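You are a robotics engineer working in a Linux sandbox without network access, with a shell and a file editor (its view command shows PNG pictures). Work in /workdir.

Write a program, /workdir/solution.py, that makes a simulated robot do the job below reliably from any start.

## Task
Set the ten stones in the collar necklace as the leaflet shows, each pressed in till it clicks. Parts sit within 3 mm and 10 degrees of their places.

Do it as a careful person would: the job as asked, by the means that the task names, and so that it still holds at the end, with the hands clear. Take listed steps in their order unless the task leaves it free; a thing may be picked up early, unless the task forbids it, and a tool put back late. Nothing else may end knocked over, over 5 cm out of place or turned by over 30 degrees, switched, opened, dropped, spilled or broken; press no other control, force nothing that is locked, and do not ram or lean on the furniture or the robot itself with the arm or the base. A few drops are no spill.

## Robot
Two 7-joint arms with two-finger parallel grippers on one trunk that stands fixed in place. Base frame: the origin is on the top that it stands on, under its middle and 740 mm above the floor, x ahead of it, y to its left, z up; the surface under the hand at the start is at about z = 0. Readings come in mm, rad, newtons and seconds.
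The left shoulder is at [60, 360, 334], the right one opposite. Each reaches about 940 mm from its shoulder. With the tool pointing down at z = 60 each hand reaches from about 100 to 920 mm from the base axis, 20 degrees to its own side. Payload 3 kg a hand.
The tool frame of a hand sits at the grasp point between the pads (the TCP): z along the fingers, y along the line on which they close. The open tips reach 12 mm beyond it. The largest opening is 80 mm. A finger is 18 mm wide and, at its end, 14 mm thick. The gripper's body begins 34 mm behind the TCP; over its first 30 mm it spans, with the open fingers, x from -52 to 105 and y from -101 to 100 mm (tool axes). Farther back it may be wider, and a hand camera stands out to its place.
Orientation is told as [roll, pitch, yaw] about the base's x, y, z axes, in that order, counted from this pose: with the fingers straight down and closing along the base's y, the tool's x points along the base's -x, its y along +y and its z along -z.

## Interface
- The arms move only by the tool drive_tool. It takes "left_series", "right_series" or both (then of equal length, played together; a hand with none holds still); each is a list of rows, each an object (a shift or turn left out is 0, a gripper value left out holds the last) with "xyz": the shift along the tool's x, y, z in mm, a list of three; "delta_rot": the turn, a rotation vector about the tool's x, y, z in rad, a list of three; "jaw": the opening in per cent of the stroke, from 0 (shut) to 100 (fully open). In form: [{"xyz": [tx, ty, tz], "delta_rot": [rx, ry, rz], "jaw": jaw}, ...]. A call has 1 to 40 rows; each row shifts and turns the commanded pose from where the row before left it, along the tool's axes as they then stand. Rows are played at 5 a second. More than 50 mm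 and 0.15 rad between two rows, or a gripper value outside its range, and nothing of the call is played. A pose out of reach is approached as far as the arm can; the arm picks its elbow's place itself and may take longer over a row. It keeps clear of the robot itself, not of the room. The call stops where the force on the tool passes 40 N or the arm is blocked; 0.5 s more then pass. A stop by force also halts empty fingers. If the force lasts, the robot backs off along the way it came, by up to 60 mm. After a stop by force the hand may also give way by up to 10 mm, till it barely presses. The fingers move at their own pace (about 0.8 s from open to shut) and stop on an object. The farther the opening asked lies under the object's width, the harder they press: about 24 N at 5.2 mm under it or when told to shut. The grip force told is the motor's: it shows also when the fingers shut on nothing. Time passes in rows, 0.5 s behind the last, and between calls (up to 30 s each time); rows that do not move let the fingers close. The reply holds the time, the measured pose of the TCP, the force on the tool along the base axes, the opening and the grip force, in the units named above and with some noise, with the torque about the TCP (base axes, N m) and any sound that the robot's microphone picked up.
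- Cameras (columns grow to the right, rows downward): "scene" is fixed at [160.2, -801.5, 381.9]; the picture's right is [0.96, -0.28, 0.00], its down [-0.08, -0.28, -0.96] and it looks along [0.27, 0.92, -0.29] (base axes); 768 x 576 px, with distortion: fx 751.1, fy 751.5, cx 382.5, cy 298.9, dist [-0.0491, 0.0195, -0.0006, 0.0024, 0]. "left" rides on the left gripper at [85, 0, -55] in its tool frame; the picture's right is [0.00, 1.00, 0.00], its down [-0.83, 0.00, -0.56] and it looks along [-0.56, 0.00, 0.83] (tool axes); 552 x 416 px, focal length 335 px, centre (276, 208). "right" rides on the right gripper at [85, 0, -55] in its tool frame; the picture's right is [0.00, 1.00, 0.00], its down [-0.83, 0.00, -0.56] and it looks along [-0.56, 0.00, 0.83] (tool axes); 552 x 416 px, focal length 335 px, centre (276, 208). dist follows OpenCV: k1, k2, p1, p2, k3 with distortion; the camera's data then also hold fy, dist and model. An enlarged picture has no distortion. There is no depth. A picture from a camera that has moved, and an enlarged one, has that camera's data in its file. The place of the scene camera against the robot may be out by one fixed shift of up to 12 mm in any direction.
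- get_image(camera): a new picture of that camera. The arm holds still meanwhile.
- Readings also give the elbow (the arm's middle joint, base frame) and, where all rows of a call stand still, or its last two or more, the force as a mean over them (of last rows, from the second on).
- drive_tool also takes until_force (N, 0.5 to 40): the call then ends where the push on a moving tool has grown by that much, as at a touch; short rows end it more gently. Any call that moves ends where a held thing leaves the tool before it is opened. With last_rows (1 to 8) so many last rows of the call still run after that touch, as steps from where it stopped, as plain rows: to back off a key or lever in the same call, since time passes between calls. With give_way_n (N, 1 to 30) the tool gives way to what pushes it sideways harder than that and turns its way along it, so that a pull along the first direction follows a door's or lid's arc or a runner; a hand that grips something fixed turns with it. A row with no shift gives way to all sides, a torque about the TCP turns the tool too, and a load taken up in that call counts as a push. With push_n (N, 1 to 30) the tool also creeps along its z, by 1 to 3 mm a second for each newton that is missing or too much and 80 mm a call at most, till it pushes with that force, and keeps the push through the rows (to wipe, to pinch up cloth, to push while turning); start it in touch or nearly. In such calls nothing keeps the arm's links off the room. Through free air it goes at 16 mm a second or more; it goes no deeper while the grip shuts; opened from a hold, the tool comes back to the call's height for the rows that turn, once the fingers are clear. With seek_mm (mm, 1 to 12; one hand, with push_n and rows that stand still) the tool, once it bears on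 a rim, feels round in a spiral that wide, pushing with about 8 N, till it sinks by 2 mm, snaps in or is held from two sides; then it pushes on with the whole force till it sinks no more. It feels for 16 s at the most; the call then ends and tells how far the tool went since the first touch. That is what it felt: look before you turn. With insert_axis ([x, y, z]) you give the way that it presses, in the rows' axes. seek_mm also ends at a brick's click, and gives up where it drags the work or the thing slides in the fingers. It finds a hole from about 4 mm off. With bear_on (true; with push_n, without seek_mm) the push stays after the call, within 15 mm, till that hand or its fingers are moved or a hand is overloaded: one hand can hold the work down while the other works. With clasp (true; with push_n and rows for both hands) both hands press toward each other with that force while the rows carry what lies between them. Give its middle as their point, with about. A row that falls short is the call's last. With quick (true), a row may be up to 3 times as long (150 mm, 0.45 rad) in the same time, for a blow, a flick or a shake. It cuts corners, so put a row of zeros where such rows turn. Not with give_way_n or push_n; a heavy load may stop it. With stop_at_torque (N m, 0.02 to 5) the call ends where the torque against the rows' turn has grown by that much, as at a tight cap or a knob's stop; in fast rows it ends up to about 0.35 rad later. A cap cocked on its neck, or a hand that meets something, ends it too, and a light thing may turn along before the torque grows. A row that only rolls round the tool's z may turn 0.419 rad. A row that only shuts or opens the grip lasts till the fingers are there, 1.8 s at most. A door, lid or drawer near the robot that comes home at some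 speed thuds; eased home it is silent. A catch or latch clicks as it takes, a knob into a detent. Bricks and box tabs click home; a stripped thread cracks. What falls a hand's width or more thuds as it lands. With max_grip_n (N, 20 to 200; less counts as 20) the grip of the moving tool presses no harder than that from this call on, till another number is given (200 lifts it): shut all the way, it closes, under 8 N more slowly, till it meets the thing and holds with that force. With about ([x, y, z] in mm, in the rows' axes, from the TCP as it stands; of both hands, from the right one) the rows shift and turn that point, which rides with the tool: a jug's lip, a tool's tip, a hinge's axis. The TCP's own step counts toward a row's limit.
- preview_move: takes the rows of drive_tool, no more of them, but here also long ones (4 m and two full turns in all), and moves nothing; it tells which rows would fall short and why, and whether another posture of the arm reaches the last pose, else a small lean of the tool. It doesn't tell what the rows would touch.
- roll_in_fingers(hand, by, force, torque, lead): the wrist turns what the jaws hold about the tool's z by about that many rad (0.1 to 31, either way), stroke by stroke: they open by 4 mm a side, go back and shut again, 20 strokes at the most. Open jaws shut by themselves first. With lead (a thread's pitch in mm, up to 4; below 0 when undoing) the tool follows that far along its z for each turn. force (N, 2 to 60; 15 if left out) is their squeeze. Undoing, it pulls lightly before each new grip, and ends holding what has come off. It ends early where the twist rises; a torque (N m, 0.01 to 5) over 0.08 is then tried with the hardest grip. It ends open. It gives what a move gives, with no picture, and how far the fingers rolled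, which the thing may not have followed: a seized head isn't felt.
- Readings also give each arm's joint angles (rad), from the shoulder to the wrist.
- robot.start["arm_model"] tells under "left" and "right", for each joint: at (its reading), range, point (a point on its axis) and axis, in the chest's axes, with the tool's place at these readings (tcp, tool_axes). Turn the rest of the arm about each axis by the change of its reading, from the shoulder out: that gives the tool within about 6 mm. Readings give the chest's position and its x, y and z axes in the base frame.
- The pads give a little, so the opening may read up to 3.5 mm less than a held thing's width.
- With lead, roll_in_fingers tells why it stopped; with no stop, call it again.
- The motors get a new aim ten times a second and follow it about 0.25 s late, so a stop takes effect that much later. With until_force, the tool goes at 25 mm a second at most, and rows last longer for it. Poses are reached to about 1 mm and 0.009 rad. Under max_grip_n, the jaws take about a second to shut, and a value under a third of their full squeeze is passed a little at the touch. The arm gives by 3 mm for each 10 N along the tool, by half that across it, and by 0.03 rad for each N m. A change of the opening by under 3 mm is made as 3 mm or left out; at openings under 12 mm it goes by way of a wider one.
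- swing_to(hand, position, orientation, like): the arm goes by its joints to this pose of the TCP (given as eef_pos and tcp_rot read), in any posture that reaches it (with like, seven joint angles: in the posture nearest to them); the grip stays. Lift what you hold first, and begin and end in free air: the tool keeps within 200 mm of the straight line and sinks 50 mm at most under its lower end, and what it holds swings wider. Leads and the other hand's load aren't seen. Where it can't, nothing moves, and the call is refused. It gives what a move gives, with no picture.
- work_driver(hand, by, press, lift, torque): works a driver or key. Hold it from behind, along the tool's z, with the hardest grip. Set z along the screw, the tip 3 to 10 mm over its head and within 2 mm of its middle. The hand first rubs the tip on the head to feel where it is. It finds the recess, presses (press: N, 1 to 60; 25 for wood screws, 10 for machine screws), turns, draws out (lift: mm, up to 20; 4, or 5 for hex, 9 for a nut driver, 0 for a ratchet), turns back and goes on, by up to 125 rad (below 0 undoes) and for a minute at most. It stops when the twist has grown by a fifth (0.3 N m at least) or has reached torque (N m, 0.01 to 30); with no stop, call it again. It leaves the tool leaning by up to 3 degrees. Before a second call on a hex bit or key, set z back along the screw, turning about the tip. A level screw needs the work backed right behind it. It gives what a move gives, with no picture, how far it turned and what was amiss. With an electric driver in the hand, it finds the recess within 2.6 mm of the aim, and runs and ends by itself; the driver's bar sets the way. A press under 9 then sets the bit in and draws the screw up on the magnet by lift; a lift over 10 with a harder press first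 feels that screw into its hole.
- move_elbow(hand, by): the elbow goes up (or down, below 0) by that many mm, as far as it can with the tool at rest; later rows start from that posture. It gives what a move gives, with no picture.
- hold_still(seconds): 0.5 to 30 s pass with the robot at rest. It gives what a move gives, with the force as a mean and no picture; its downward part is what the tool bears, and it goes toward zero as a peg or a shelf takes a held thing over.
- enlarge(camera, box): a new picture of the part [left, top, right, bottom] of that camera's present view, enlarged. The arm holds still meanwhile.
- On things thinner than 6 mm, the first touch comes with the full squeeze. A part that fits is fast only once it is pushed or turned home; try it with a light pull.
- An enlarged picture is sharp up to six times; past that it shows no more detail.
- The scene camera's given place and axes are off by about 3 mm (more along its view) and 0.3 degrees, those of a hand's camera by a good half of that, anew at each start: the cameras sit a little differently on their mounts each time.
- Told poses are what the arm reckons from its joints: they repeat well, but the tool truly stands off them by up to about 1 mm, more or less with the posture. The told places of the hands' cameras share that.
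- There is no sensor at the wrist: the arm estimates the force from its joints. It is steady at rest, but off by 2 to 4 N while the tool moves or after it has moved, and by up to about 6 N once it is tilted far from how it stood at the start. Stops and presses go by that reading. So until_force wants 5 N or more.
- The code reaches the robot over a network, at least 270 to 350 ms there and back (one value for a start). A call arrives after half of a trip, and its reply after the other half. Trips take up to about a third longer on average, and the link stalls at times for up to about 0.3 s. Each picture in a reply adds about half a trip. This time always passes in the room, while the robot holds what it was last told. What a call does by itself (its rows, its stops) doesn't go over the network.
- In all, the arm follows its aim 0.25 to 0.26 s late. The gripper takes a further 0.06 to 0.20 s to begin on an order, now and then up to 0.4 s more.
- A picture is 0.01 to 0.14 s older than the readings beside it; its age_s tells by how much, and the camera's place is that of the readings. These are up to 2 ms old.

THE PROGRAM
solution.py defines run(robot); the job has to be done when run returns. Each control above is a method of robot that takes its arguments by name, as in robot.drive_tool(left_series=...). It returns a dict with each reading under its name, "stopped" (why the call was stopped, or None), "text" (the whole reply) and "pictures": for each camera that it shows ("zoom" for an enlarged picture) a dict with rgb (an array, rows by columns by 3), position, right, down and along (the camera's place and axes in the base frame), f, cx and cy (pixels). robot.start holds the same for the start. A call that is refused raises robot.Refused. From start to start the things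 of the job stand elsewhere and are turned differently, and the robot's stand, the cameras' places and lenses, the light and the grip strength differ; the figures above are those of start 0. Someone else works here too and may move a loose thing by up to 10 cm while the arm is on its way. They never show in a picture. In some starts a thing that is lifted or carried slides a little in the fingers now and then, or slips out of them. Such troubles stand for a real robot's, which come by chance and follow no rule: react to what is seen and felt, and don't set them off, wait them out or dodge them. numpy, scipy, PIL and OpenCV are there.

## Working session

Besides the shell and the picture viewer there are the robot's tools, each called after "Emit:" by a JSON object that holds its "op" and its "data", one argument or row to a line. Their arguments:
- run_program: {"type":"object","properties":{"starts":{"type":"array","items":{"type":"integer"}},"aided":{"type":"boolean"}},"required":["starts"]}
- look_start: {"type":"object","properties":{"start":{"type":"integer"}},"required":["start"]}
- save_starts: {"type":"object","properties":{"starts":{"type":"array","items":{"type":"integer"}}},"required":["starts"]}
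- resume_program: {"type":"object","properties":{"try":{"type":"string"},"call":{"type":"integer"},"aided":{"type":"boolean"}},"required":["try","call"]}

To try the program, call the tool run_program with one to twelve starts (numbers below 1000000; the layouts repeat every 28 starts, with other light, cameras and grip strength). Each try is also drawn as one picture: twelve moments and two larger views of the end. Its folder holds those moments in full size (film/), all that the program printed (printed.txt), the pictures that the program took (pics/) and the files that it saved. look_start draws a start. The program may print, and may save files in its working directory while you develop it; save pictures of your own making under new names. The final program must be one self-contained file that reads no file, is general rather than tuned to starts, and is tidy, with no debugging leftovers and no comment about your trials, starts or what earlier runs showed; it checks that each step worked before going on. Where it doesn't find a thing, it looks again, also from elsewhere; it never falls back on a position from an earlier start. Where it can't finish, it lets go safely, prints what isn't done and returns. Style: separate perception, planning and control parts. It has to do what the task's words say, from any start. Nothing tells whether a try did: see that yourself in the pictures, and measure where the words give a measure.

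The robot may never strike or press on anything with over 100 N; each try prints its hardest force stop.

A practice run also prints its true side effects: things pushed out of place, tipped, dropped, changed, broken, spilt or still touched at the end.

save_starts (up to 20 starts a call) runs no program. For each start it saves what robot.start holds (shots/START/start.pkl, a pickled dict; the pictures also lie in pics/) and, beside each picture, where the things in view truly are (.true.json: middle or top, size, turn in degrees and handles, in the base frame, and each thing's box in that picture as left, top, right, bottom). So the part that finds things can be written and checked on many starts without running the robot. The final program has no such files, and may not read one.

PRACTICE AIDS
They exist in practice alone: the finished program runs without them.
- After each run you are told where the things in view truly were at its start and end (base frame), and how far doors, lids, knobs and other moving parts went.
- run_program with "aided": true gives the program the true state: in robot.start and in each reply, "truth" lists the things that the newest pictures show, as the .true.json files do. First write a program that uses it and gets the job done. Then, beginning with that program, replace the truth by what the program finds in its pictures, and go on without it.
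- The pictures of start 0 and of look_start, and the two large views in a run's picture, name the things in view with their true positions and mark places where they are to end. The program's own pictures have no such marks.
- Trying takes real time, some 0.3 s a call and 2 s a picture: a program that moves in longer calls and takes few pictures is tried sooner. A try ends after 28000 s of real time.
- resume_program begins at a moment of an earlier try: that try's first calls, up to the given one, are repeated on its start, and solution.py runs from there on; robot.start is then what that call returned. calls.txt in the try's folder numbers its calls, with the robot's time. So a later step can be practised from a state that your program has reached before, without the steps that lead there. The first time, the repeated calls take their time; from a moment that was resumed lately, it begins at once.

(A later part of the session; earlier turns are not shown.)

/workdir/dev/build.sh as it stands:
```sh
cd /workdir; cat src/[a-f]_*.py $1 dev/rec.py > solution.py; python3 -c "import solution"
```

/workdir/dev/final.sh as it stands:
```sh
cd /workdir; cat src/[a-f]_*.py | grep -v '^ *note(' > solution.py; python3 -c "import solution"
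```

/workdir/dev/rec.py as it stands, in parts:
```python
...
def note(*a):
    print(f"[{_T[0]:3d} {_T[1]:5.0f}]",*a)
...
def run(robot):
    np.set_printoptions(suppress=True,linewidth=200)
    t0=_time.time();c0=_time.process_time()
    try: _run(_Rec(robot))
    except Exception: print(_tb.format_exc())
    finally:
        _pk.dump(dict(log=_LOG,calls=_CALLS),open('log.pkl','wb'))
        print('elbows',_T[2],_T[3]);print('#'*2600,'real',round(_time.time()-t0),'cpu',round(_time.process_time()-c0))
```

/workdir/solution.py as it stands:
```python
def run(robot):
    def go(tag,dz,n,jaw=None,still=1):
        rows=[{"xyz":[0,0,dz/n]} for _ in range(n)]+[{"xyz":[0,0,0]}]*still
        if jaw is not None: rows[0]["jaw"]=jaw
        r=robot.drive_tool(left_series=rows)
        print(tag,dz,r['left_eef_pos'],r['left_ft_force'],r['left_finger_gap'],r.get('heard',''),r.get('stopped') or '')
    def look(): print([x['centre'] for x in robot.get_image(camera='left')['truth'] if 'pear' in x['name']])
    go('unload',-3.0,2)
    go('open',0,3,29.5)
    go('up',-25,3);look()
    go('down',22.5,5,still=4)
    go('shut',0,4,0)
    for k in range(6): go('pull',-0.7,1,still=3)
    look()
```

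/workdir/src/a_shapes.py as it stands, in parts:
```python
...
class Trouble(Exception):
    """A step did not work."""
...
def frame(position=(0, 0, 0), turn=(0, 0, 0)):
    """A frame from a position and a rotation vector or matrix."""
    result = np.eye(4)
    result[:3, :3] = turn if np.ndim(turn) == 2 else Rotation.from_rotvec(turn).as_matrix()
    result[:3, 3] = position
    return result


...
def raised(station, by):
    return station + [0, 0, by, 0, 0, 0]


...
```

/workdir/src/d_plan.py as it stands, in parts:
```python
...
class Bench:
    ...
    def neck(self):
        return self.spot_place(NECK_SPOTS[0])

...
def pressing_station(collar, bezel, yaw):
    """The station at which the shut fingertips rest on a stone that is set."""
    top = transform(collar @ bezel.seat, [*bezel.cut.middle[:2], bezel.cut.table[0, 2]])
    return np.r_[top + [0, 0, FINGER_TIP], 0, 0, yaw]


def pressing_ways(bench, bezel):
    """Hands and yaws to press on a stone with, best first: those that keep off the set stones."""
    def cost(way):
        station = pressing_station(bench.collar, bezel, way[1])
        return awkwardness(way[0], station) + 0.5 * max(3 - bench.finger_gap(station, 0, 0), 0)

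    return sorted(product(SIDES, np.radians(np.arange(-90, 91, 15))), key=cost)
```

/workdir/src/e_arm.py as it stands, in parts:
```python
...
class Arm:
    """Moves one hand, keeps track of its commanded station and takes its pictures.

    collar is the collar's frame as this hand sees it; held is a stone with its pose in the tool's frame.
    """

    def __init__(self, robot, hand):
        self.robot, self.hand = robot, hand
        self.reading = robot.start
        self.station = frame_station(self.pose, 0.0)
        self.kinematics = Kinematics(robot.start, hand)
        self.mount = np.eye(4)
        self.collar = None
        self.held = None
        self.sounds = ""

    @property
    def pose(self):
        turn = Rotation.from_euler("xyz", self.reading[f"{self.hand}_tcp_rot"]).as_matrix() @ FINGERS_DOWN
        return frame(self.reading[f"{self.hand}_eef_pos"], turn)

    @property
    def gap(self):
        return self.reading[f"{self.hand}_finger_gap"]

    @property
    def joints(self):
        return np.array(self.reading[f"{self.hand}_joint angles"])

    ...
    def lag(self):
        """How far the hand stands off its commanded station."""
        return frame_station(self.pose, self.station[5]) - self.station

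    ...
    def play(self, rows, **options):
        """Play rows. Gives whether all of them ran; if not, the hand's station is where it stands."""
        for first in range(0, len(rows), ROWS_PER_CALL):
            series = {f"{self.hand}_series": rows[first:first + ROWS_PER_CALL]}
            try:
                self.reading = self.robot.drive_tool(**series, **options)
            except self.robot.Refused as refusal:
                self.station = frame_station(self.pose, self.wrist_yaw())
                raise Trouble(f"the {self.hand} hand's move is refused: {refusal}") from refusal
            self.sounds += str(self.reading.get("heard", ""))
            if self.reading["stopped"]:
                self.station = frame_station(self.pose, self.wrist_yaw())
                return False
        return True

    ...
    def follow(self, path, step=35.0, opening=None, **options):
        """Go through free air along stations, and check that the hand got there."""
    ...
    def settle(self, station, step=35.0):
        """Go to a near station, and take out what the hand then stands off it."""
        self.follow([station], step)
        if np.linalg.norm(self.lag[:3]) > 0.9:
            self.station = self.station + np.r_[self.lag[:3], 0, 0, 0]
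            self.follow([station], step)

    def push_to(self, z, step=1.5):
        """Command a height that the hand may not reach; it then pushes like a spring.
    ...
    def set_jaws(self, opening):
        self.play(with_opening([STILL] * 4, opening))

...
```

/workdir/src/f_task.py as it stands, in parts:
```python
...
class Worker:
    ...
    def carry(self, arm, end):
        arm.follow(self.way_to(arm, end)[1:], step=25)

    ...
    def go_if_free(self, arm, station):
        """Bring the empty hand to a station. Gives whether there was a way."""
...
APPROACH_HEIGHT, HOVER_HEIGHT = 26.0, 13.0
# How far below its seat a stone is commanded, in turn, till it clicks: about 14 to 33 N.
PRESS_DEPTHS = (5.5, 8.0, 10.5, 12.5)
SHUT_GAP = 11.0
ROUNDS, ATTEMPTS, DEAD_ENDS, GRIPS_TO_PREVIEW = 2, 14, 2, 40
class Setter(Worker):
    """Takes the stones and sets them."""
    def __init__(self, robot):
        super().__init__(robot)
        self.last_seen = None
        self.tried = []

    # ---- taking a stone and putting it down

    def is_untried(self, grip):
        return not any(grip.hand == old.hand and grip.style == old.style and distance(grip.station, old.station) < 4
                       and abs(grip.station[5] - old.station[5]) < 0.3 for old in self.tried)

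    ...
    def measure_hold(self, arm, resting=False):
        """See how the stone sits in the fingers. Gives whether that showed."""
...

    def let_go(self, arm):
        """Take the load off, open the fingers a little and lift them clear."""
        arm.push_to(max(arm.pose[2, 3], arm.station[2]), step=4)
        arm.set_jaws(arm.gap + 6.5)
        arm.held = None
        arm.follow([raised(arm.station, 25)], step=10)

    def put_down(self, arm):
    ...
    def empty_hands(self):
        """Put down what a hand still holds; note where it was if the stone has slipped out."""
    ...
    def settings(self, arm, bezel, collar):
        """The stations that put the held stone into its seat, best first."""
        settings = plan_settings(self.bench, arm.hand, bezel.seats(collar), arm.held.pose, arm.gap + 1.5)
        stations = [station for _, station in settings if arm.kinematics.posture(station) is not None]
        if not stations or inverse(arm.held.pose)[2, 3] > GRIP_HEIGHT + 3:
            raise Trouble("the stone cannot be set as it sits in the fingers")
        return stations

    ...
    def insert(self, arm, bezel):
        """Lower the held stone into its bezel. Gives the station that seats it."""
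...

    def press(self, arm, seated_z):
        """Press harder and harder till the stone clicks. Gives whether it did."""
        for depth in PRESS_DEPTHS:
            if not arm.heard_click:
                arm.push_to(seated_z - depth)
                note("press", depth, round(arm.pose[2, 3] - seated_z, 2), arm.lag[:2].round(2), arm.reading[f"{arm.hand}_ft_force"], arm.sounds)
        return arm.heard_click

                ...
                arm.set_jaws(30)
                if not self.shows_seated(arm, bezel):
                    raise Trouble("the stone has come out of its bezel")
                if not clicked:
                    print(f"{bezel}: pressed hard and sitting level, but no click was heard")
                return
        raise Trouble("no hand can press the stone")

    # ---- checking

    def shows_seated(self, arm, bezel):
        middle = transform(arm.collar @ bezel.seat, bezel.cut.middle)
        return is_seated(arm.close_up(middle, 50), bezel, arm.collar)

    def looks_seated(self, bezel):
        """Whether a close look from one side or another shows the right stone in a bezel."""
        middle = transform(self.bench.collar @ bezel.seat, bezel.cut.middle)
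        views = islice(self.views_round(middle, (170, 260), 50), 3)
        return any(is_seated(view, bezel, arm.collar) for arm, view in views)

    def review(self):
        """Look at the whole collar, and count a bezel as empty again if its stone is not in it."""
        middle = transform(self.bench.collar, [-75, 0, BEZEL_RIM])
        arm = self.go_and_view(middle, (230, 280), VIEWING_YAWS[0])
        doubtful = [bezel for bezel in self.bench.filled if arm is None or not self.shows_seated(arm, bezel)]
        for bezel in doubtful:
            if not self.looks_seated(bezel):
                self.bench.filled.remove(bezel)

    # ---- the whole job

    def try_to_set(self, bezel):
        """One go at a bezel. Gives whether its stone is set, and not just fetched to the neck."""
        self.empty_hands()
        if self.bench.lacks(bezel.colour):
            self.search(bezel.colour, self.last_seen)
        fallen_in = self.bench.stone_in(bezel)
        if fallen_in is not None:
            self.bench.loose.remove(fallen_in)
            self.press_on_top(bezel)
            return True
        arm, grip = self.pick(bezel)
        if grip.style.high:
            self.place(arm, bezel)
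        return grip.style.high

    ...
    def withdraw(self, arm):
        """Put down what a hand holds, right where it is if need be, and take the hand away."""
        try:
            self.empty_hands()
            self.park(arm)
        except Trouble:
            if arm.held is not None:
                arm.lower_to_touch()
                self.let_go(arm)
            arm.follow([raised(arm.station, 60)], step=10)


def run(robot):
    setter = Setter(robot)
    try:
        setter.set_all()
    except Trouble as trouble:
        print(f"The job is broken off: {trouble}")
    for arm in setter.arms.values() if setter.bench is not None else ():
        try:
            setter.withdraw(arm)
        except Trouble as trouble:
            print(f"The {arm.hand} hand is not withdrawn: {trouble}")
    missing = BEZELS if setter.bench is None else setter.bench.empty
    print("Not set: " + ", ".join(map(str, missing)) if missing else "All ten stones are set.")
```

```bash
cd /workdir; cp -r src dev/src_v5; python3 - <<'EOF'
def sub(f,a,b):
    s=open(f).read();assert s.count(a)==1,(f,a,s.count(a));open(f,'w').write(s.replace(a,b))
E,F='src/e_arm.py','src/f_task.py'
sub(E,'''    collar is the collar's frame as this hand sees it; held is a stone with its pose in the tool's frame.
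''','''    collar is the collar's frame as this hand sees it; held is a stone with its pose in the tool's frame;
    clicks counts the stones that were heard to click home in its moves, less those heard to pop out.
''')
sub(E,'''        self.sounds = ""
''','''        self.clicks = 0
''')
sub(E,'''    @property
    def heard_click(self):
        return "snap" in self.sounds or "click" in self.sounds

''','')
sub(E,'''            self.sounds += str(self.reading.get("heard", ""))
''','''            heard = str(self.reading.get("heard", ""))
            self.clicks += heard.count("snap") + heard.count("click") - heard.count("pop")
''')
sub(F,'''# How far below its seat a stone is commanded, in turn, till it clicks: about 14 to 33 N.
PRESS_DEPTHS = (5.5, 8.0, 10.5, 12.5)
''','''# How far below its seat a stone is commanded, in turn, till it clicks: about 14 to 35 N.
GRIPPED_DEPTHS, FINGERTIP_DEPTHS = (5.5, 8.0, 10.5, 12.5), (4.0, 6.5, 9.0)
# A light pull takes a stone out again, so the hand still pushes by this much when the fingers open.
PARTING_PUSH = 3.0
''')
sub(F,'''        self.tried = []

    # ---- taking''','''        self.tried = []

    @property
    def clicks(self):
        return sum(arm.clicks for arm in self.arms.values())

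    # ---- taking''')
sub(F,'''    def let_go(self, arm):
        """Take the load off, open the fingers a little and lift them clear."""
        arm.push_to(max(arm.pose[2, 3], arm.station[2]), step=4)
        arm.set_jaws(arm.gap + 6.5)
        arm.held = None
        arm.follow([raised(arm.station, 25)], step=10)
''','''    def let_go(self, arm, push=0.0):
        """Ease the load down to a push of so many mm, open the fingers a little and lift them clear."""
        arm.push_to(max(arm.pose[2, 3] - push, arm.station[2]))
        note("eased", arm.lag[:3].round(2), arm.reading[f"{arm.hand}_ft_force"])
        arm.set_jaws(arm.gap + 6.5)
        note("opened", arm.lag[:3].round(2), arm.reading[f"{arm.hand}_ft_force"])
        arm.held = None
        arm.follow([raised(arm.station, 25 + push)], step=10)
''')
s=open(F).read()
a=s.index('    def press(self, arm, seated_z):');b=s.index('    # ---- checking')
s=s[:a]+'''    def press(self, arm, seated_z, depths, clicks_before):
        """Press harder and harder till one more click has been heard."""
        for depth in depths:
            if self.clicks <= clicks_before:
                arm.push_to(seated_z - depth)
                note("press", depth, round(arm.pose[2, 3] - seated_z, 2), arm.lag[:2].round(2), arm.reading[f"{arm.hand}_ft_force"], self.clicks)

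    def place(self, arm, bezel):
        """Set the held stone, and check that it clicked, stayed in and sits right."""
        yaw = self.settings(arm, bezel, arm.collar)[0][5]
        self.carry(arm, np.r_[self.bench.neck[:2], TRAVEL_LEVEL, 0, 0, yaw])
        if not self.measure_hold(arm):
            raise Trouble("the stone has shifted in the fingers")
        clicks_before = self.clicks
        station = self.insert(arm, bezel)
        self.last_seen = station[:3]
        self.press(arm, station[2], GRIPPED_DEPTHS, clicks_before)
        self.let_go(arm, PARTING_PUSH)
        if self.clicks <= clicks_before:
            self.press_on_top(bezel)
        elif not (self.shows_seated(arm, bezel) or self.looks_seated(bezel)):
            raise Trouble("the stone clicked but is not in its bezel")

    def press_on_top(self, bezel):
        """Press a stone that stands in its bezel home with the shut fingertips."""
        if not self.looks_seated(bezel):
            raise Trouble("the stone does not stand in its bezel")
        for hand, yaw in pressing_ways(self.bench, bezel):
            arm = self.arms[hand]
            station = pressing_station(arm.collar, bezel, yaw)
            if self.go_if_free(arm, raised(station, 30)):
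                arm.set_jaws(0)
                arm.settle(raised(station, 6), step=6)
                self.press(arm, station[2], FINGERTIP_DEPTHS, self.clicks)
                arm.follow([raised(station, 25)], step=4)
                arm.set_jaws(30)
                if not self.shows_seated(arm, bezel):
                    raise Trouble("the stone has come out of its bezel")
                return
        raise Trouble("no hand can press the stone")

'''+s[b:]
open(F,'w').write(s)
sub(F,'''    # ---- the whole job
''','''    def firm_up(self):
        """While fewer clicks have been heard than stones are set, press one after the other again."""
        for bezel in self.bench.filled:
            if self.clicks < len(self.bench.filled):
                try:
                    self.press_on_top(bezel)
                except Trouble as trouble:
                    print(f"{bezel}: {trouble}")

    def report(self):
        missing = BEZELS if self.bench is None else self.bench.empty
        if missing:
            return "Not set: " + ", ".join(map(str, missing))
        if self.clicks < len(BEZELS):
            return "All ten stones sit in their bezels, but not each of them was heard to click."
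        return "All ten stones are set."

    # ---- the whole job
''')
sub(F,'''            self.empty_hands()
            self.review()
''','''            self.empty_hands()
            self.firm_up()
            self.review()
''')
sub(F,'''    missing = BEZELS if setter.bench is None else setter.bench.empty
    print("Not set: " + ", ".join(map(str, missing)) if missing else "All ten stones are set.")
''','''    print(setter.report())
''')
EOF
grep -n "sounds\|heard_click\|PRESS_DEPTHS" src/*; grep -h -B3 -A8 "passed its limit at 40" runs/021_start21/printed.txt | cut -c1-170; cat dev/drop.py
```

```text
[239   379] swing [ 1.53  0.3  -0.44  2.32  0.23  0.58  0.92] [ 0.01 -0.02 -0.01  0.   -0.01 -0.01  0.01]
[240   381] swing [ 1.3   0.28 -0.22  2.33  0.12  0.57  1.  ] [ 0.06 -0.01 -0.06  0.    0.02 -0.01 -0.01]
[241   382] swing [ 1.08  0.25  0.    2.33 -0.    0.56  1.08] [ 0.02 -0.   -0.02  0.    0.   -0.    0.  ]
[246   398]    >> stopped in row 9 (left hand): the force on the tool passed its limit at 40 N (the readings are from after the stop); the commanded pose is now the measu
[246   398] press 5.5 0.2 [0. 0.] [1.5, 0.5, 0.9] snap
[249   402] seated left green stone [-0.38  0.14  0.61] [0.1 0.4 3.8] 0.85 0.98
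[249   402] ----- right green stone
[251   408] swing [ 0.42 -0.43 -0.35  2.24 -0.15  1.3   0.13] [ 0.01  0.02 -0.01  0.    0.   -0.01 -0.  ]
[252   410] swing [ 0.21 -0.4  -0.18  2.24 -0.08  1.29  0.07] [-0.01  0.02  0.01  0.    0.01 -0.01 -0.01]
[253   411] swing [-0.   -0.38  0.    2.24 -0.    1.28 -0.  ] [ 0.01 -0.   -0.01  0.   -0.   -0.    0.01]
[253   411] grip right [ 324.32 -175.43   18.8     0.      0.      0.67] 18.0 32 1.17 4 
[255   415] standing green [ 324.4 -175.3    0. ] 38.2 1.0 0.04 0.88

# ---- experiment: let each stone fall once, to practise finding and righting it
_rng=np.random.default_rng(int(__import__('time').time()*1000)%100000)
_done=set()
_place=Setter.place
def _dropping(self,arm,bezel):
    if bezel in _done: return _place(self,arm,bezel)
    _done.add(bezel)
    for _ in range(50):
        u=_rng.random();pitch=0
        if u<0.6:
            a=_rng.uniform(-1.5,1.5);r=_rng.uniform(62,145 if abs(a)<0.5 else 108);p=[-r*np.cos(a),r*np.sin(a)];kind='plate'
            if _rng.random()<0.3: pitch=0.7
        elif u<0.75:
            p=[_rng.uniform(-159,30),_rng.choice([-118,118])+_rng.uniform(-3,8)*1] if _rng.random()<.6 else [-159-_rng.uniform(-2,6),_rng.uniform(-110,110)];kind='edge'
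        elif u<0.82:
            p=[_rng.uniform(15,45),_rng.choice([-1,1])*_rng.uniform(50,95)];kind='clamp'
        else:
            p=[_rng.uniform(-200,30),_rng.choice([-1,1])*_rng.uniform(140,250)];kind='bench';pitch=0.78
        P=transform(self.bench.collar,[*p,TRAVEL_LEVEL])
        st=pitched(P,-0.4*SIDES[arm.hand],pitch)
        path=self.route(arm,st)
        if path is not None: break
    arm.follow(path[1:],step=25)
    go=_rng.uniform(0,12);d=heading(_rng.uniform(0,6.28))
    arm.follow([st-np.r_[d*go*2,0,0,0,0]])
    end=st+np.r_[d*go*3,0,0,0,0]
    arm.play(with_opening(rows_along([arm.station,end],max(go,1),0.1),arm.gap+12))
    arm.station=end
    arm.set_jaws(0)
    note('DROP',kind,P[:2].round(),pitch,round(go))
    raise Trouble('dropped on purpose')
Setter.place=_dropping
_insp=Worker.inspect
def _inspect(self,colour,place):
    _insp(self,colour,place)
    T=_LOG[-1]['truth'] or []
    T=T['things'] if isinstance(T,dict) else T
    T=[t for t in T if 'stone' in t['name'] and distance(t.get('centre',[0,0]),place)<22]
    note('TRUTH near',colour,place.round(),[(t['name'][:4],t['centre'],t['yaw'],t['tilt']) for t in T])
Worker.inspect=_inspect
```

```bash
cd /workdir; cat > dev/x7.py <<'EOF'

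# ---- experiment: pull stones out again after the click
_let=Setter.let_go
_late=[]
def _pulling(self,arm,push=0.0):
    n=len(self.bench.filled)
    if push and n in (0,3,5,7,8):
        z=arm.pose[2,3]
        arm.push_to(z+3.5);arm.push_to(z+1.2)
        note('PULLED',self.clicks)
        if n==8: arm.clicks+=1;_late.append(arm)
    elif push and _late: _late.pop().clicks-=1;_let(self,arm,push);arm.clicks+=1;_late.append(arm);return
    _let(self,arm,push)
Setter.let_go=_pulling
_firm=Setter.firm_up
def _f(self):
    if _late: _late.pop().clicks-=1
    note('FIRM',self.clicks);_firm(self);note('FIRMED',self.clicks)
Setter.firm_up=_f
EOF
sh dev/build.sh dev/x7.py; sed -i "s/print('#'\*2600,/print('#'*2600,/" dev/rec.py
```

```text
(no output)
```

Emit:
{"op": "run_program", "data": {
  "starts": [284,281],
  "aided": true
}}

```text
start 284: the program ran to its end; ended at 551 s after 448 calls; force stops 0; side effects: none; picture: runs/037_start284/film.png
truly, at the start (base frame, mm): oval stone middle [95.0, -45.0, 8.0], turned -48.0 degrees; pear stone middle [398.0, 287.0, 8.0], turned -54.0 degrees; square stone middle [68.0, 184.0, 8.0], turned -36.0 degrees; round stone middle [157.0, -144.0, 8.0], turned 52.0 degrees; round stone middle [473.0, 74.0, 8.0], turned 161.0 degrees; round stone middle [418.0, -223.0, 8.0], turned -108.0 degrees; square stone middle [378.0, -178.0, 8.0], turned 128.0 degrees; round stone middle [452.0, 232.0, 8.0], turned -37.0 degrees; round stone middle [296.0, -145.0, 8.0], turned 48.0 degrees; round stone middle [328.0, 203.0, 8.0], turned 51.0 degrees; leaflet middle [605.0, 54.0, 133.0], turned -89.0 degrees; sealed paste carton middle [640.0, 410.0, 45.0], turned -86.0 degrees
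truly, at the end (base frame, mm): oval stone middle [257.0, 10.0, 31.0], turned 89.0 degrees; pear stone middle [211.0, 10.0, 31.0], turned -91.0 degrees; square stone middle [265.0, 47.0, 31.0], turned -90.0 degrees; round stone middle [287.0, -56.0, 31.0], turned 120.0 degrees; round stone middle [318.0, 94.0, 31.0], turned 150.0 degrees; round stone middle [227.0, -26.0, 31.0], turned -120.0 degrees; square stone middle [265.0, -27.0, 31.0], turned -179.0 degrees; round stone middle [287.0, 77.0, 31.0], turned -30.0 degrees; round stone middle [318.0, -74.0, 31.0], turned 0.0 degrees; round stone middle [227.0, 46.0, 31.0], turned 90.0 degrees; sealed paste carton middle [640.0, 410.0, 45.0], turned -86.0 degrees
########################################################################################################################################################################################################################################################################################################################################################################################################################################################################################################################################################################################################################################################################################################################################################################################################################################################################################################################################################################################################################################################################################################################################################################################################################################################################################################################################################################################################################################################################################################################################################################################################################################################################################################################################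########################################################################################################################################################################################################################################################################################################################################################################################################################################################################################################################################################################################################################################################################################################################################################################################################################################### real 406 cpu 10

start 281: the program ran to its end; ended at 555 s after 454 calls; force stops 0; side effects: none; picture: runs/037_start281/film.png
truly, at the start (base frame, mm): oval stone middle [357.0, -138.0, 8.0], turned -62.0 degrees; pear stone middle [367.0, 230.0, 8.0], turned -81.0 degrees; square stone middle [160.0, 37.0, 8.0], turned 39.0 degrees; round stone middle [322.0, -208.0, 8.0], turned -167.0 degrees; round stone middle [423.0, 237.0, 8.0], turned 83.0 degrees; round stone middle [202.0, 2.0, 8.0], turned 162.0 degrees; square stone middle [267.0, -352.0, 8.0], turned -177.0 degrees; round stone middle [164.0, 267.0, 8.0], turned 173.0 degrees; round stone middle [256.0, -151.0, 8.0], turned 66.0 degrees; round stone middle [390.0, 142.0, 8.0], turned 169.0 degrees; leaflet middle [611.0, 10.0, 133.0], turned -90.0 degrees; sealed paste carton middle [690.0, 410.0, 45.0], turned -86.0 degrees
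truly, at the end (base frame, mm): oval stone middle [307.0, 10.0, 31.0], turned -89.0 degrees; pear stone middle [261.0, 10.0, 31.0], turned -91.0 degrees; square stone middle [315.0, 47.0, 31.0], turned 0.0 degrees; round stone middle [337.0, -56.0, 31.0], turned 150.0 degrees; round stone middle [368.0, 94.0, 31.0], turned 90.0 degrees; round stone middle [277.0, 46.0, 31.0], turned 180.0 degrees; square stone middle [315.0, -27.0, 31.0], turned 180.0 degrees; round stone middle [337.0, 77.0, 31.0], turned 60.0 degrees; round stone middle [368.0, -74.0, 31.0], turned 120.0 degrees; round stone middle [277.0, -26.0, 31.0], turned -122.0 degrees; sealed paste carton middle [690.0, 410.0, 45.0], turned -86.0 degrees
#########################################################################################################################################################################################################################################################################################################################################################################################################################################################################################################################################################################################################################################################################################################################################################################################################################################################################################################################################################################################################################################################################################################################################################################################################################################################################################################################################################################################################################################################################################################################################################################################################################################################################################################################################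########################################################################################################################################################################################################################################################################################################################################################################################################################################################################################################################################################################################################################################################################################################################################################################################################################################## real 412 cpu 11
```

```bash
cd /workdir; for s in 284 281; do grep -e PULLED -e '>>' -e ' press ' -e eased -e opened -e FIRM -e '^[a-zA-Z]' -e lag runs/037_start$s/printed.txt | cut -c1-120 | head -48; done
```

```text
[113   152]    >>  snap
[113   152] press 5.5 0.09 [-0.18  0.09] [-8.2, 5.8, 22.1] 1
[115   156] PULLED 1
[116   157] eased [-0.08  0.09 -1.2 ] [-3.9, -0.4, -4.2]
[117   159] opened [-0.18  0.19 -0.1 ] [-3.2, 0.4, -0.8]
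[140   195]    >>  snap
[140   195] press 5.5 0.25 [0.02 0.01] [-2.7, 4.2, 19.2] 2
[141   196] eased [0.02 0.01 3.  ] [-1.5, 1.3, 11.2]
[142   199] opened [0.02 0.01 3.  ] [-2.2, -0.3, 2.1]
[160   224]    >>  snap
[160   224] press 5.5 0.36 [ 0.01 -0.1 ] [-1.8, 3.8, 22.7] 3
[161   225] eased [ 0.01 -0.1   3.  ] [-0.3, 1.4, 12.1]
[162   227] opened [ 0.01 -0.1   3.  ] [-1.6, -0.8, 1.0]
[188   266]    >>  snap
[188   266] press 5.5 0.37 [ 0.1  -0.23] [-2.1, -2.3, 18.6] 4
[190   270] PULLED 4
[191   271] eased [ 0.1  -0.23 -1.2 ] [-0.6, 1.9, -2.1]
[192   273] opened [ 0.1  -0.23 -0.3 ] [-0.4, 1.7, 0.6]
[203   292] lag [-1.054 -4.221  0.5   -0.    -0.003 -0.008]
left green stone: the right hand did not get to its place
[209   301] eased [-0.23  0.34  0.  ] [0.7, 1.2, 1.4]
[210   303] opened [ 0.07 -0.16 -0.2 ] [0.2, 1.4, 0.5]
[228   326] press 5.5 0.33 [0.03 0.61] [-0.2, -0.2, 13.2] 4
[229   327]    >>  snap
[229   327] press 8.0 -0.67 [0.53 0.61] [-1.1, -2.7, 18.2] 5
[230   329] eased [0.53 0.61 3.  ] [0.7, 0.6, 7.3]
[231   331] opened [0.53 0.61 3.  ] [-0.3, 1.1, -0.2]
[252   360]    >>  snap
[252   360] press 5.5 -0.54 [-0.4   0.55] [-2.5, -0.7, 15.4] 6
[254   364] PULLED 6
[255   365] eased [-0.3   0.55 -1.2 ] [-1.3, 4.3, -4.5]
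[256   367] opened [-0.4   0.55 -1.2 ] [0.6, 1.2, 0.5]
[278   401]    >>  snap
[278   401] press 5.5 0.29 [0.16 0.5 ] [-4.2, 3.0, 22.0] 7
[279   402] eased [0.26 0.5  3.  ] [-0.6, 2.9, 13.1]
[280   404] opened [0.26 0.5  2.9 ] [-0.7, -1.8, 1.7]
[306   443]    >>  snap
[306   443] press 5.5 0.24 [0.37 0.06] [-2.3, 0.0, 15.7] 8
[308   447] PULLED 8
[309   448] eased [ 0.37  0.16 -1.2 ] [1.3, 1.4, -3.0]
[310   450] opened [ 0.17  0.06 -0.1 ] [0.6, 1.1, -0.5]
[332   483]    >>  snap
[332   483] press 5.5 0.85 [-0.49 -0.21] [-6.3, 2.8, 20.6] 9
[334   487] PULLED 9
[335   488] eased [-0.49 -0.11 -1.2 ] [-3.2, -3.2, -6.6]
[336   490] opened [-0.49 -0.11 -1.2 ] [-3.1, -2.3, 0.9]
[354   516]    >>  snap
[354   516] press 5.5 0.26 [-0.1  0. ] [-4.7, 5.1, 12.9] 11
[103   135]    >>  snap
[103   135] press 5.5 -0.25 [0.14 0.23] [-3.2, 4.0, 18.4] 1
[105   139] PULLED 1
[106   140] eased [ 0.14  0.23 -1.2 ] [0.4, 0.4, -2.7]
[107   142] opened [0.04 0.23 0.  ] [-0.2, 0.1, 0.6]
[129   175] press 5.5 1.03 [0.38 0.38] [-1.5, -6.2, 15.0] 1
[130   176]    >>  snap
[130   176] press 8.0 -0.27 [0.48 0.48] [-5.4, -9.6, 21.3] 2
[131   178] eased [0.38 0.48 3.  ] [0.0, -5.0, 7.2]
[132   180] opened [0.38 0.48 3.  ] [-0.7, -2.5, -0.6]
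[153   214]    >>  snap
[153   214] press 5.5 0.19 [-0.17  0.14] [-6.8, 3.7, 20.4] 3
[154   216] eased [-0.17  0.24  3.  ] [-5.4, 1.3, 10.9]
[155   218] opened [-0.17  0.24  3.  ] [-0.3, -0.1, 1.3]
[174   245]    >>  snap
[174   245] press 5.5 0.47 [-0.06  0.06] [-1.8, 5.7, 17.6] 4
[176   249] PULLED 4
[177   250] eased [-0.06  0.06 -1.1 ] [1.0, -1.2, -6.9]
[178   252] opened [-0.06  0.06 -1.2 ] [0.3, -0.4, 0.1]
left green stone: the stone cannot be set as it sits in the fingers
[201   289] eased [ 0.32 -0.34  1.  ] [1.1, -1.0, 0.2]
[202   291] opened [ 0.32 -0.34  1.  ] [1.2, -1.0, 0.4]
[220   314]    >>  snap
[220   314] press 5.5 -0.25 [0.34 0.51] [-1.0, -1.0, 13.3] 5
[221   315] eased [0.34 0.51 3.  ] [-1.5, 0.4, 8.3]
[222   317] opened [0.34 0.51 2.9 ] [0.1, -0.2, 0.3]
[244   355] press 5.5 -0.52 [ 1.19 -1.08] [-1.5, 1.5, 13.8] 5
[245   356]    >>  snap
[245   356] press 8.0 -1.42 [ 0.89 -0.98] [-3.4, 3.7, 17.7] 6
[247   360] PULLED 6
[248   361] eased [ 0.89 -0.98 -1.1 ] [1.6, -3.8, -2.8]
[249   364] opened [ 0.89 -1.08 -1.1 ] [-0.2, 0.3, 0.2]
[270   393]    >>  snap
[270   393] press 5.5 0.47 [-0.98 -0.06] [-8.1, 3.1, 19.1] 7
[271   394] eased [-0.88 -0.06  3.  ] [-5.5, 0.5, 10.2]
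[272   397] opened [-0.98 -0.06  3.  ] [0.3, -0.8, 0.9]
[290   421]    >>  snap
[290   421] press 5.5 0.45 [-0.21  0.04] [-3.3, 6.4, 17.0] 8
[292   425] PULLED 8
[293   426] eased [-0.31  0.14 -1.  ] [1.0, 0.2, -1.4]
[294   428] opened [-0.21  0.24 -0.1 ] [0.9, 0.4, 0.0]
[313   464] eased [ 0.94 -0.87  0.1 ] [-2.8, 0.4, 0.9]
[314   465] opened [ 0.94 -0.87  0.  ] [-2.7, 0.2, 0.8]
[334   493]    >>  snap
[334   493] press 5.5 0.23 [ 0.3  -0.33] [-1.1, -3.1, 14.6] 9
[336   496] PULLED 9
[337   498] eased [ 0.3  -0.33 -1.2 ] [-0.2, -0.2, -1.4]
[338   499] opened [ 0.3  -0.23 -0.1 ] [-0.6, -0.2, 0.7]
```

```bash
cd /workdir; grep -B12 -A12 "did not get" runs/037_start284/printed.txt | cut -c1-170; sed -i 's/arm.push_to(z+3.5);arm.push_to(z+1.2)/arm.play(rows_along([arm.station,at_level(arm.station,z+7)],2,0.1)+[STILL]*2);arm.station=at_level(arm.station,z+7) if not arm.reading["stopped"] else arm.station;arm.push_to(z+1.5)/' dev/x7.py; sh dev/build.sh dev/x7.py
```

```text
[190   270] PULLED 4
[191   271] eased [ 0.1  -0.23 -1.2 ] [-0.6, 1.9, -2.1]
[192   273] opened [ 0.1  -0.23 -0.3 ] [-0.4, 1.7, 0.6]
[194   274] seated right pink stone [-0.86 -0.13  0.68] [-0.2 -0.   0.2] 0.96 0.95
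[194   274] ----- left green stone
[194   274] grip right [ 68.25 184.66  18.8    0.     0.     1.72] 21.2 35 2.38 4 
[196   278] standing green [ 67.5 185.7  -0.3] -36.5 1.0 0.11 0.88
[196   278] again green [-0.7  0.7  0. ] [0.88 0.88]
[200   285] gap 20.1 width 21.2 force 40.1
[201   285] held green [0.51 0.13 0.  ] across 0.52 [-0.4 -1.  -0.5] 0.87
[203   292] lag [-1.054 -4.221  0.5   -0.    -0.003 -0.008]
[204   293] swing [ 0.61  0.31  0.27  2.52 -0.26  0.33  0.35] [0. 0. 0. 0. 0. 0. 0.]
left green stone: the right hand did not get to its place
[208   300] put down [332.13  11.36  39.31  -0.     0.01   0.39] tilt 0.02
[209   301] eased [-0.23  0.34  0.  ] [0.7, 1.2, 1.4]
[210   303] opened [ 0.07 -0.16 -0.2 ] [0.2, 1.4, 0.5]
[212   305] grip right [333.51  11.88  38.8    0.     0.     0.39] 21.2 35 1.22 4 
[214   307] standing green [331.5  13.3  20.3] 67.4 1.0 0.09 0.86
[214   307] again green [-1.9  1.4  0.1] [0.86 0.86]
[218   314] gap 20.1 width 21.2 force 40.3
[219   314] held green [-0.36  1.14 -0.11] across 1.19 [1.  0.5 0.1] 0.88
[221   316] held green [ 0.34  0.64 -0.26] across 0.32 [ 0.2 -0.1  0.3] 0.92
[223   319] held green [ 1.66  0.91 -1.55] across 0.48 [-1.   1.  -0.2] 0.91
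[224   319] hover collar [-0.21 -0.   -0.21] 0.54
[227   324] entry [265.47  48.19  42.17  -0.01  -0.02   0.78] short 0.63 [0.03 0.31] [0.5, 1.0, 3.3]
```

Emit:
{"op": "run_program", "data": {
  "starts": [284,281],
  "aided": true
}}

```text
start 284: the program ran to its end; ended at 1065 s after 808 calls; force stops 1, the hardest at 40 N; side effects: none; picture: runs/038_start284/film.png
truly, at the start (base frame, mm): oval stone middle [95.0, -45.0, 8.0], turned -48.0 degrees; pear stone middle [398.0, 287.0, 8.0], turned -54.0 degrees; square stone middle [68.0, 184.0, 8.0], turned -36.0 degrees; round stone middle [157.0, -144.0, 8.0], turned 52.0 degrees; round stone middle [473.0, 74.0, 8.0], turned 161.0 degrees; round stone middle [418.0, -223.0, 8.0], turned -108.0 degrees; square stone middle [378.0, -178.0, 8.0], turned 128.0 degrees; round stone middle [452.0, 232.0, 8.0], turned -37.0 degrees; round stone middle [296.0, -145.0, 8.0], turned 48.0 degrees; round stone middle [328.0, 203.0, 8.0], turned 51.0 degrees; leaflet middle [605.0, 54.0, 133.0], turned -89.0 degrees; sealed paste carton middle [640.0, 410.0, 45.0], turned -86.0 degrees
truly, at the end (base frame, mm): oval stone middle [257.0, 10.0, 31.0], turned 89.0 degrees; pear stone middle [211.0, 10.0, 31.0], turned -91.0 degrees; square stone middle [265.0, 47.0, 31.0], turned -90.0 degrees; round stone middle [287.0, -56.0, 31.0], turned 120.0 degrees; round stone middle [318.0, 94.0, 31.0], turned 153.0 degrees; round stone middle [227.0, -26.0, 31.0], turned -119.0 degrees; square stone middle [265.0, -27.0, 31.0], turned 180.0 degrees; round stone middle [287.0, 77.0, 31.0], turned -30.0 degrees; round stone middle [318.0, -74.0, 31.0], turned 1.0 degrees; round stone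 middle [227.0, 46.0, 31.0], turned 90.0 degrees; sealed paste carton middle [640.0, 410.0, 45.0], turned -86.0 degrees
########################################################################################################################################################################################################################################################################################################################################################################################################################################################################################################################################################################################################################################################################################################################################################################################################################################################################################################################################################################################################################################################################################################################################################################################################################################################################################################################################################################################################################################################################################################################################################################################################################################################################################################################################################################################################################################################################################################################################################################################################################################################################################################################################################################################################################################################################################################################################################################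########################################################################################################################################################################################################### real 938 cpu 12

start 281: the program ran to its end; ended at 642 s after 503 calls; force stops 0; side effects: none; picture: runs/038_start281/film.png
truly, at the start (base frame, mm): oval stone middle [357.0, -138.0, 8.0], turned -62.0 degrees; pear stone middle [367.0, 230.0, 8.0], turned -81.0 degrees; square stone middle [160.0, 37.0, 8.0], turned 39.0 degrees; round stone middle [322.0, -208.0, 8.0], turned -167.0 degrees; round stone middle [423.0, 237.0, 8.0], turned 83.0 degrees; round stone middle [202.0, 2.0, 8.0], turned 162.0 degrees; square stone middle [267.0, -352.0, 8.0], turned -177.0 degrees; round stone middle [164.0, 267.0, 8.0], turned 173.0 degrees; round stone middle [256.0, -151.0, 8.0], turned 66.0 degrees; round stone middle [390.0, 142.0, 8.0], turned 169.0 degrees; leaflet middle [611.0, 10.0, 133.0], turned -90.0 degrees; sealed paste carton middle [690.0, 410.0, 45.0], turned -86.0 degrees
truly, at the end (base frame, mm): oval stone middle [307.0, 10.0, 31.0], turned -89.0 degrees; pear stone middle [261.0, 10.0, 31.0], turned -90.0 degrees; square stone middle [315.0, 47.0, 31.0], turned 0.0 degrees; round stone middle [337.0, -56.0, 31.0], turned 149.0 degrees; round stone middle [368.0, 94.0, 31.0], turned 89.0 degrees; round stone middle [277.0, 46.0, 31.0], turned 180.0 degrees; square stone middle [315.0, -27.0, 31.0], turned -180.0 degrees; round stone middle [337.0, 77.0, 31.0], turned 60.0 degrees; round stone middle [368.0, -74.0, 31.0], turned 119.0 degrees; round stone middle [277.0, -26.0, 31.0], turned -123.0 degrees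; sealed paste carton middle [690.0, 410.0, 45.0], turned -86.0 degrees
########################################################################################################################################################################################################################################################################################################################################################################################################################################################################################################################################################################################################################################################################################################################################################################################################################################################################################################################################################################################################################################################################################################################################################################################################################################################################################################################################################################################################################################################################################################################################################################################################################################################################################################################################################################################################################################################################################################################################################################################################################################################################################################################################################################################################################################################################################################################################################################################################################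########################################################################################################################################################### real 536 cpu 11
```

```bash
cd /workdir; for s in 284 281; do grep -e PULLED -e '>>' -e ' press ' -e FIRM -e '^[a-zA-Z]' -e lag runs/038_start$s/printed.txt | grep -v '>>  snap' | cut -c1-105 | head -75; done
```

```text
[112   148]    >>  pop
[113   150] PULLED 0
[145   206]    >> stopped in row 8 (left hand): the force on the tool passed its limit at 40 N (the readi
[145   206] press 4.0 0.5 [0. 0.] [-1.4, -0.4, 0.5] 1
[167   241] press 5.5 0.32 [0.65 0.08] [-0.1, 4.5, 16.4] 2
[190   274] press 5.5 0.21 [-0.21  0.28] [-6.5, 4.5, 27.8] 3
[220   319] press 5.5 -0.05 [-0.58 -0.84] [-3.0, -6.1, 17.3] 4
[221   322]    >>  pop
[222   324] PULLED 3
[246   369] press 4.0 0.4 [0.53 0.37] [-1.4, -1.7, 15.2] 4
[283   441] press 5.5 -0.74 [0.27 0.2 ] [-2.2, -4.2, 13.3] 5
[303   470] press 5.5 -0.29 [-0.1   0.44] [-4.5, -2.1, 18.6] 6
[305   474] PULLED 6
[330   512] press 5.5 0.4 [ 0.37 -0.51] [-6.7, 1.0, 19.8] 7
[353   548] press 5.5 0.43 [-0.19  0.19] [-3.7, -2.7, 18.2] 8
[354   550]    >>  pop
[355   552] PULLED 7
[376   592] press 4.0 0.5 [0.97 0.45] [-0.6, -1.7, 12.5] 8
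[398   627] press 5.5 0.16 [ 0.14 -0.3 ] [-3.7, 3.3, 17.5] 9
[399   630]    >>  pop
[400   632] PULLED 8
[420   661] press 5.5 0.48 [-0.23 -0.47] [-2.6, 0.2, 15.2] 10
[424   666] FIRM 9
[446   708] press 4.0 0.5 [ 0.4  -0.38] [-1.2, 3.4, 19.1] 9
[447   710] press 6.5 0.5 [ 0.4  -0.48] [-1.9, 5.1, 25.8] 9
[448   711] press 9.0 0.5 [ 0.4  -0.58] [-2.8, 6.5, 32.1] 9
[476   763] press 4.0 0.4 [0.6  0.01] [-0.6, 2.0, 16.5] 9
[477   764] press 6.5 0.4 [0.6  0.01] [-1.4, 3.5, 22.2] 9
[478   765] press 9.0 0.4 [ 0.7  -0.09] [-2.7, 5.7, 30.1] 9
[504   814] press 4.0 0.6 [ 0.44 -0.24] [-3.2, 1.6, 15.5] 9
[505   816] press 6.5 0.6 [ 0.54 -0.34] [-4.4, 3.1, 21.8] 9
[506   817] press 9.0 0.6 [ 0.64 -0.54] [-3.2, 4.1, 30.1] 9
[523   850] press 4.0 0.5 [ 0.33 -0.63] [-1.3, -3.5, 18.6] 9
[524   852] press 6.5 0.5 [ 0.33 -0.53] [-2.4, -5.2, 25.9] 9
[525   853] press 9.0 0.5 [ 0.43 -0.43] [-2.6, -6.7, 31.9] 9
[543   887] press 4.0 0.1 [ 0.07 -0.28] [-4.8, 2.1, 17.0] 9
[544   889] press 6.5 0.2 [0.77 0.12] [-3.5, 3.7, 21.2] 9
[545   890] press 9.0 0.2 [0.87 0.02] [-4.0, 4.2, 30.3] 9
[563   924] press 4.0 0.2 [-0.34 -0.31] [-1.7, -3.0, 13.1] 9
[564   925] press 6.5 0.2 [-0.34 -0.21] [-2.5, -4.7, 19.4] 9
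[565   927] press 9.0 0.2 [-0.24 -0.11] [-4.3, -7.0, 28.9] 9
[584   962] press 4.0 0.3 [-0.27 -0.11] [-1.4, 0.3, 13.4] 9
[585   963] press 6.5 0.3 [-0.17 -0.31] [-3.6, 2.7, 22.8] 9
[586   964] press 9.0 0.3 [ 0.03 -0.51] [-4.6, 3.9, 28.4] 9
[601   994] press 4.0 0.5 [ 0.07 -0.25] [-2.2, -3.2, 13.7] 9
[602   995] press 6.5 0.5 [ 0.27 -0.05] [-3.3, -4.4, 19.9] 9
[603   996] press 9.0 0.5 [0.47 0.25] [-4.7, -5.7, 26.1] 9
[622  1031] press 4.0 0.4 [ 0.06 -0.32] [-5.4, 2.6, 14.8] 10
[625  1035] FIRMED 10
All ten stones are set.
elbows 449.1 -442.0
[107   141] press 5.5 -0.05 [ 0.12 -0.08] [1.3, 5.3, 17.8] 1
[108   144]    >>  pop
[109   145] PULLED 0
[135   193] press 4.0 0.3 [ 0.23 -0.23] [-1.3, 3.9, 14.1] 1
middle red stone: the stone is no longer where it was
[169   242] press 5.5 0.37 [ 0.06 -0.19] [-4.6, -9.9, 16.7] 2
[192   279] press 5.5 0.34 [-0.02  0.11] [-3.0, 6.4, 19.6] 3
[215   312] press 5.5 -0.15 [-0.04  0.14] [-2.6, 4.3, 15.6] 4
[217   317] PULLED 4
[245   360] press 5.5 -0.48 [0.47 0.56] [0.3, -4.8, 9.7] 5
[269   400] press 5.5 -0.79 [ 0.74 -0.36] [-2.0, 4.7, 14.9] 6
[270   403]    >>  pop
[271   405] PULLED 5
[290   438] press 4.0 1.3 [0.77 0.73] [-1.3, -3.9, 12.0] 5
[291   439] press 6.5 0.3 [0.47 0.23] [-2.5, -5.8, 18.0] 6
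[313   475] press 5.5 0.75 [-0.08 -0.15] [-3.9, 3.3, 16.9] 7
[334   505] press 5.5 1.3 [ 0.37 -0.5 ] [-2.8, 6.0, 14.4] 7
[335   506] press 8.0 0.1 [ 0.27 -0.1 ] [-4.7, 7.3, 17.5] 8
[337   511] PULLED 8
[379   579] press 5.5 0.84 [-0.45 -0.14] [-5.7, -7.6, 18.0] 9
[381   584] PULLED 9
[405   617] press 5.5 0.27 [-0.03  0.09] [-4.1, -5.0, 17.9] 11
[409   622] FIRM 10
[409   622] FIRMED 10
All ten stones are set.
elbows 414.9 -415.9
```

```bash
cd /workdir; python3 - <<'EOF'
def sub(f,a,b):
    s=open(f).read();assert s.count(a)==1,(f,a,s.count(a));open(f,'w').write(s.replace(a,b))
F='src/f_task.py'
sub(F,'''        if self.clicks <= clicks_before:
            self.press_on_top(bezel)
        elif''','''        if self.clicks <= clicks_before:
            print(f"{bezel}: not fast yet")
            self.press_on_top(bezel)
        elif''')
sub(F,'''            if self.clicks < len(self.bench.filled):
                try:
''','''            if self.clicks < len(self.bench.filled):
                print(f"{bezel}: may be loose")
                try:
''')
s=open(F).read()
a=s.index('    def report(self):');b=s.index('    # ---- the whole job')
rep=s[a:b];s=s[:a]+s[b:]
s=s.replace('''            arm.follow([raised(arm.station, 60)], step=10)

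''','''            arm.follow([raised(arm.station, 60)], step=10)

'''+rep)
open(F,'w').write(s)
EOF
sh dev/final.sh; python3 dev/lint.py | head -2; awk 'length>120' solution.py | wc -l; md5sum solution.py; cp solution.py dev/sol_039.py; sed -n '/def press(self/,$p' solution.py
```

```text
unused def run
undefined set()
0
40a013c6f4915085725ee7cf94ba4b66  solution.py
    def press(self, arm, seated_z, depths, clicks_before):
        """Press harder and harder till one more click has been heard."""
        for depth in depths:
            if self.clicks <= clicks_before:
                arm.push_to(seated_z - depth)

    def place(self, arm, bezel):
        """Set the held stone, and check that it clicked, stayed in and sits right."""
        yaw = self.settings(arm, bezel, arm.collar)[0][5]
        self.carry(arm, np.r_[self.bench.neck[:2], TRAVEL_LEVEL, 0, 0, yaw])
        if not self.measure_hold(arm):
            raise Trouble("the stone has shifted in the fingers")
        clicks_before = self.clicks
        station = self.insert(arm, bezel)
        self.last_seen = station[:3]
        self.press(arm, station[2], GRIPPED_DEPTHS, clicks_before)
        self.let_go(arm, PARTING_PUSH)
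        if self.clicks <= clicks_before:
            print(f"{bezel}: not fast yet")
            self.press_on_top(bezel)
        elif not (self.shows_seated(arm, bezel) or self.looks_seated(bezel)):
            raise Trouble("the stone clicked but is not in its bezel")

    def press_on_top(self, bezel):
        """Press a stone that stands in its bezel home with the shut fingertips."""
        if not self.looks_seated(bezel):
            raise Trouble("the stone does not stand in its bezel")
        for hand, yaw in pressing_ways(self.bench, bezel):
            arm = self.arms[hand]
            station = pressing_station(arm.collar, bezel, yaw)
            if self.go_if_free(arm, raised(station, 30)):
                arm.set_jaws(0)
                arm.settle(raised(station, 6), step=6)
                self.press(arm, station[2], FINGERTIP_DEPTHS, self.clicks)
                arm.follow([raised(station, 25)], step=4)
                arm.set_jaws(30)
                if not self.shows_seated(arm, bezel):
                    raise Trouble("the stone has come out of its bezel")
                return
        raise Trouble("no hand can press the stone")

    # ---- checking

    def shows_seated(self, arm, bezel):
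        middle = transform(arm.collar @ bezel.seat, bezel.cut.middle)
        return is_seated(arm.close_up(middle, 50), bezel, arm.collar)

    def looks_seated(self, bezel):
        """Whether a close look from one side or another shows the right stone in a bezel."""
        middle = transform(self.bench.collar @ bezel.seat, bezel.cut.middle)
        views = islice(self.views_round(middle, (170, 260), 50), 3)
        return any(is_seated(view, bezel, arm.collar) for arm, view in views)

    def review(self):
        """Look at the whole collar, and count a bezel as empty again if its stone is not in it."""
        middle = transform(self.bench.collar, [-75, 0, BEZEL_RIM])
        arm = self.go_and_view(middle, (230, 280), VIEWING_YAWS[0])
        doubtful = [bezel for bezel in self.bench.filled if arm is None or not self.shows_seated(arm, bezel)]
        for bezel in doubtful:
            if not self.looks_seated(bezel):
                self.bench.filled.remove(bezel)

    def firm_up(self):
        """While fewer clicks have been heard than stones are set, press one after the other again."""
        for bezel in self.bench.filled:
            if self.clicks < len(self.bench.filled):
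                print(f"{bezel}: may be loose")
                try:
                    self.press_on_top(bezel)
                except Trouble as trouble:
                    print(f"{bezel}: {trouble}")

    # ---- the whole job

    def try_to_set(self, bezel):
        """One go at a bezel. Gives whether its stone is set, and not just fetched to the neck."""
        self.empty_hands()
        if self.bench.lacks(bezel.colour):
            self.search(bezel.colour, self.last_seen)
        fallen_in = self.bench.stone_in(bezel)
        if fallen_in is not None:
            self.bench.loose.remove(fallen_in)
            self.press_on_top(bezel)
            return True
        arm, grip = self.pick(bezel)
        if grip.style.high:
            self.place(arm, bezel)
        return grip.style.high

    def forget(self, colour):
        """Drop what is known of a colour's loose stones, so that they are looked for anew."""
        for stone in self.bench.stones(colour):
            self.bench.loose.remove(stone)
            self.last_seen = stone.middle

    def set_stone(self, bezel):
        """Set one stone. After a step that fails, put it down or find it, and start over."""
        self.tried, dead_ends = [], 0
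        for _ in range(ATTEMPTS):
            try:
                if self.try_to_set(bezel):
                    self.bench.filled.append(bezel)
                    self.last_seen = None
                    return
            except DeadEnd as trouble:
                print(f"{bezel}: {trouble}")
                dead_ends += 1
                if dead_ends == DEAD_ENDS:
                    return
                self.forget(bezel.colour)
            except Trouble as trouble:
                print(f"{bezel}: {trouble}")

    def set_all(self):
        self.get_bearings()
        self.survey()
        for _ in range(ROUNDS):
            for bezel in self.bench.empty:
                self.set_stone(bezel)
            self.empty_hands()
            self.firm_up()
            self.review()
            if not self.bench.empty:
                return

    def withdraw(self, arm):
        """Put down what a hand holds, right where it is if need be, and take the hand away."""
        try:
            self.empty_hands()
            self.park(arm)
        except Trouble:
            if arm.held is not None:
                arm.lower_to_touch()
                self.let_go(arm)
            arm.follow([raised(arm.station, 60)], step=10)

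    def report(self):
        missing = BEZELS if self.bench is None else self.bench.empty
        if missing:
            return "Not set: " + ", ".join(map(str, missing))
        if self.clicks < len(BEZELS):
            return "All ten stones sit in their bezels, but not each of them was heard to click."
        return "All ten stones are set."


def run(robot):
    setter = Setter(robot)
    try:
        setter.set_all()
    except Trouble as trouble:
        print(f"The job is broken off: {trouble}")
    for arm in setter.arms.values() if setter.bench is not None else ():
        try:
            setter.withdraw(arm)
        except Trouble as trouble:
            print(f"The {arm.hand} hand is not withdrawn: {trouble}")
    print(setter.report())
```

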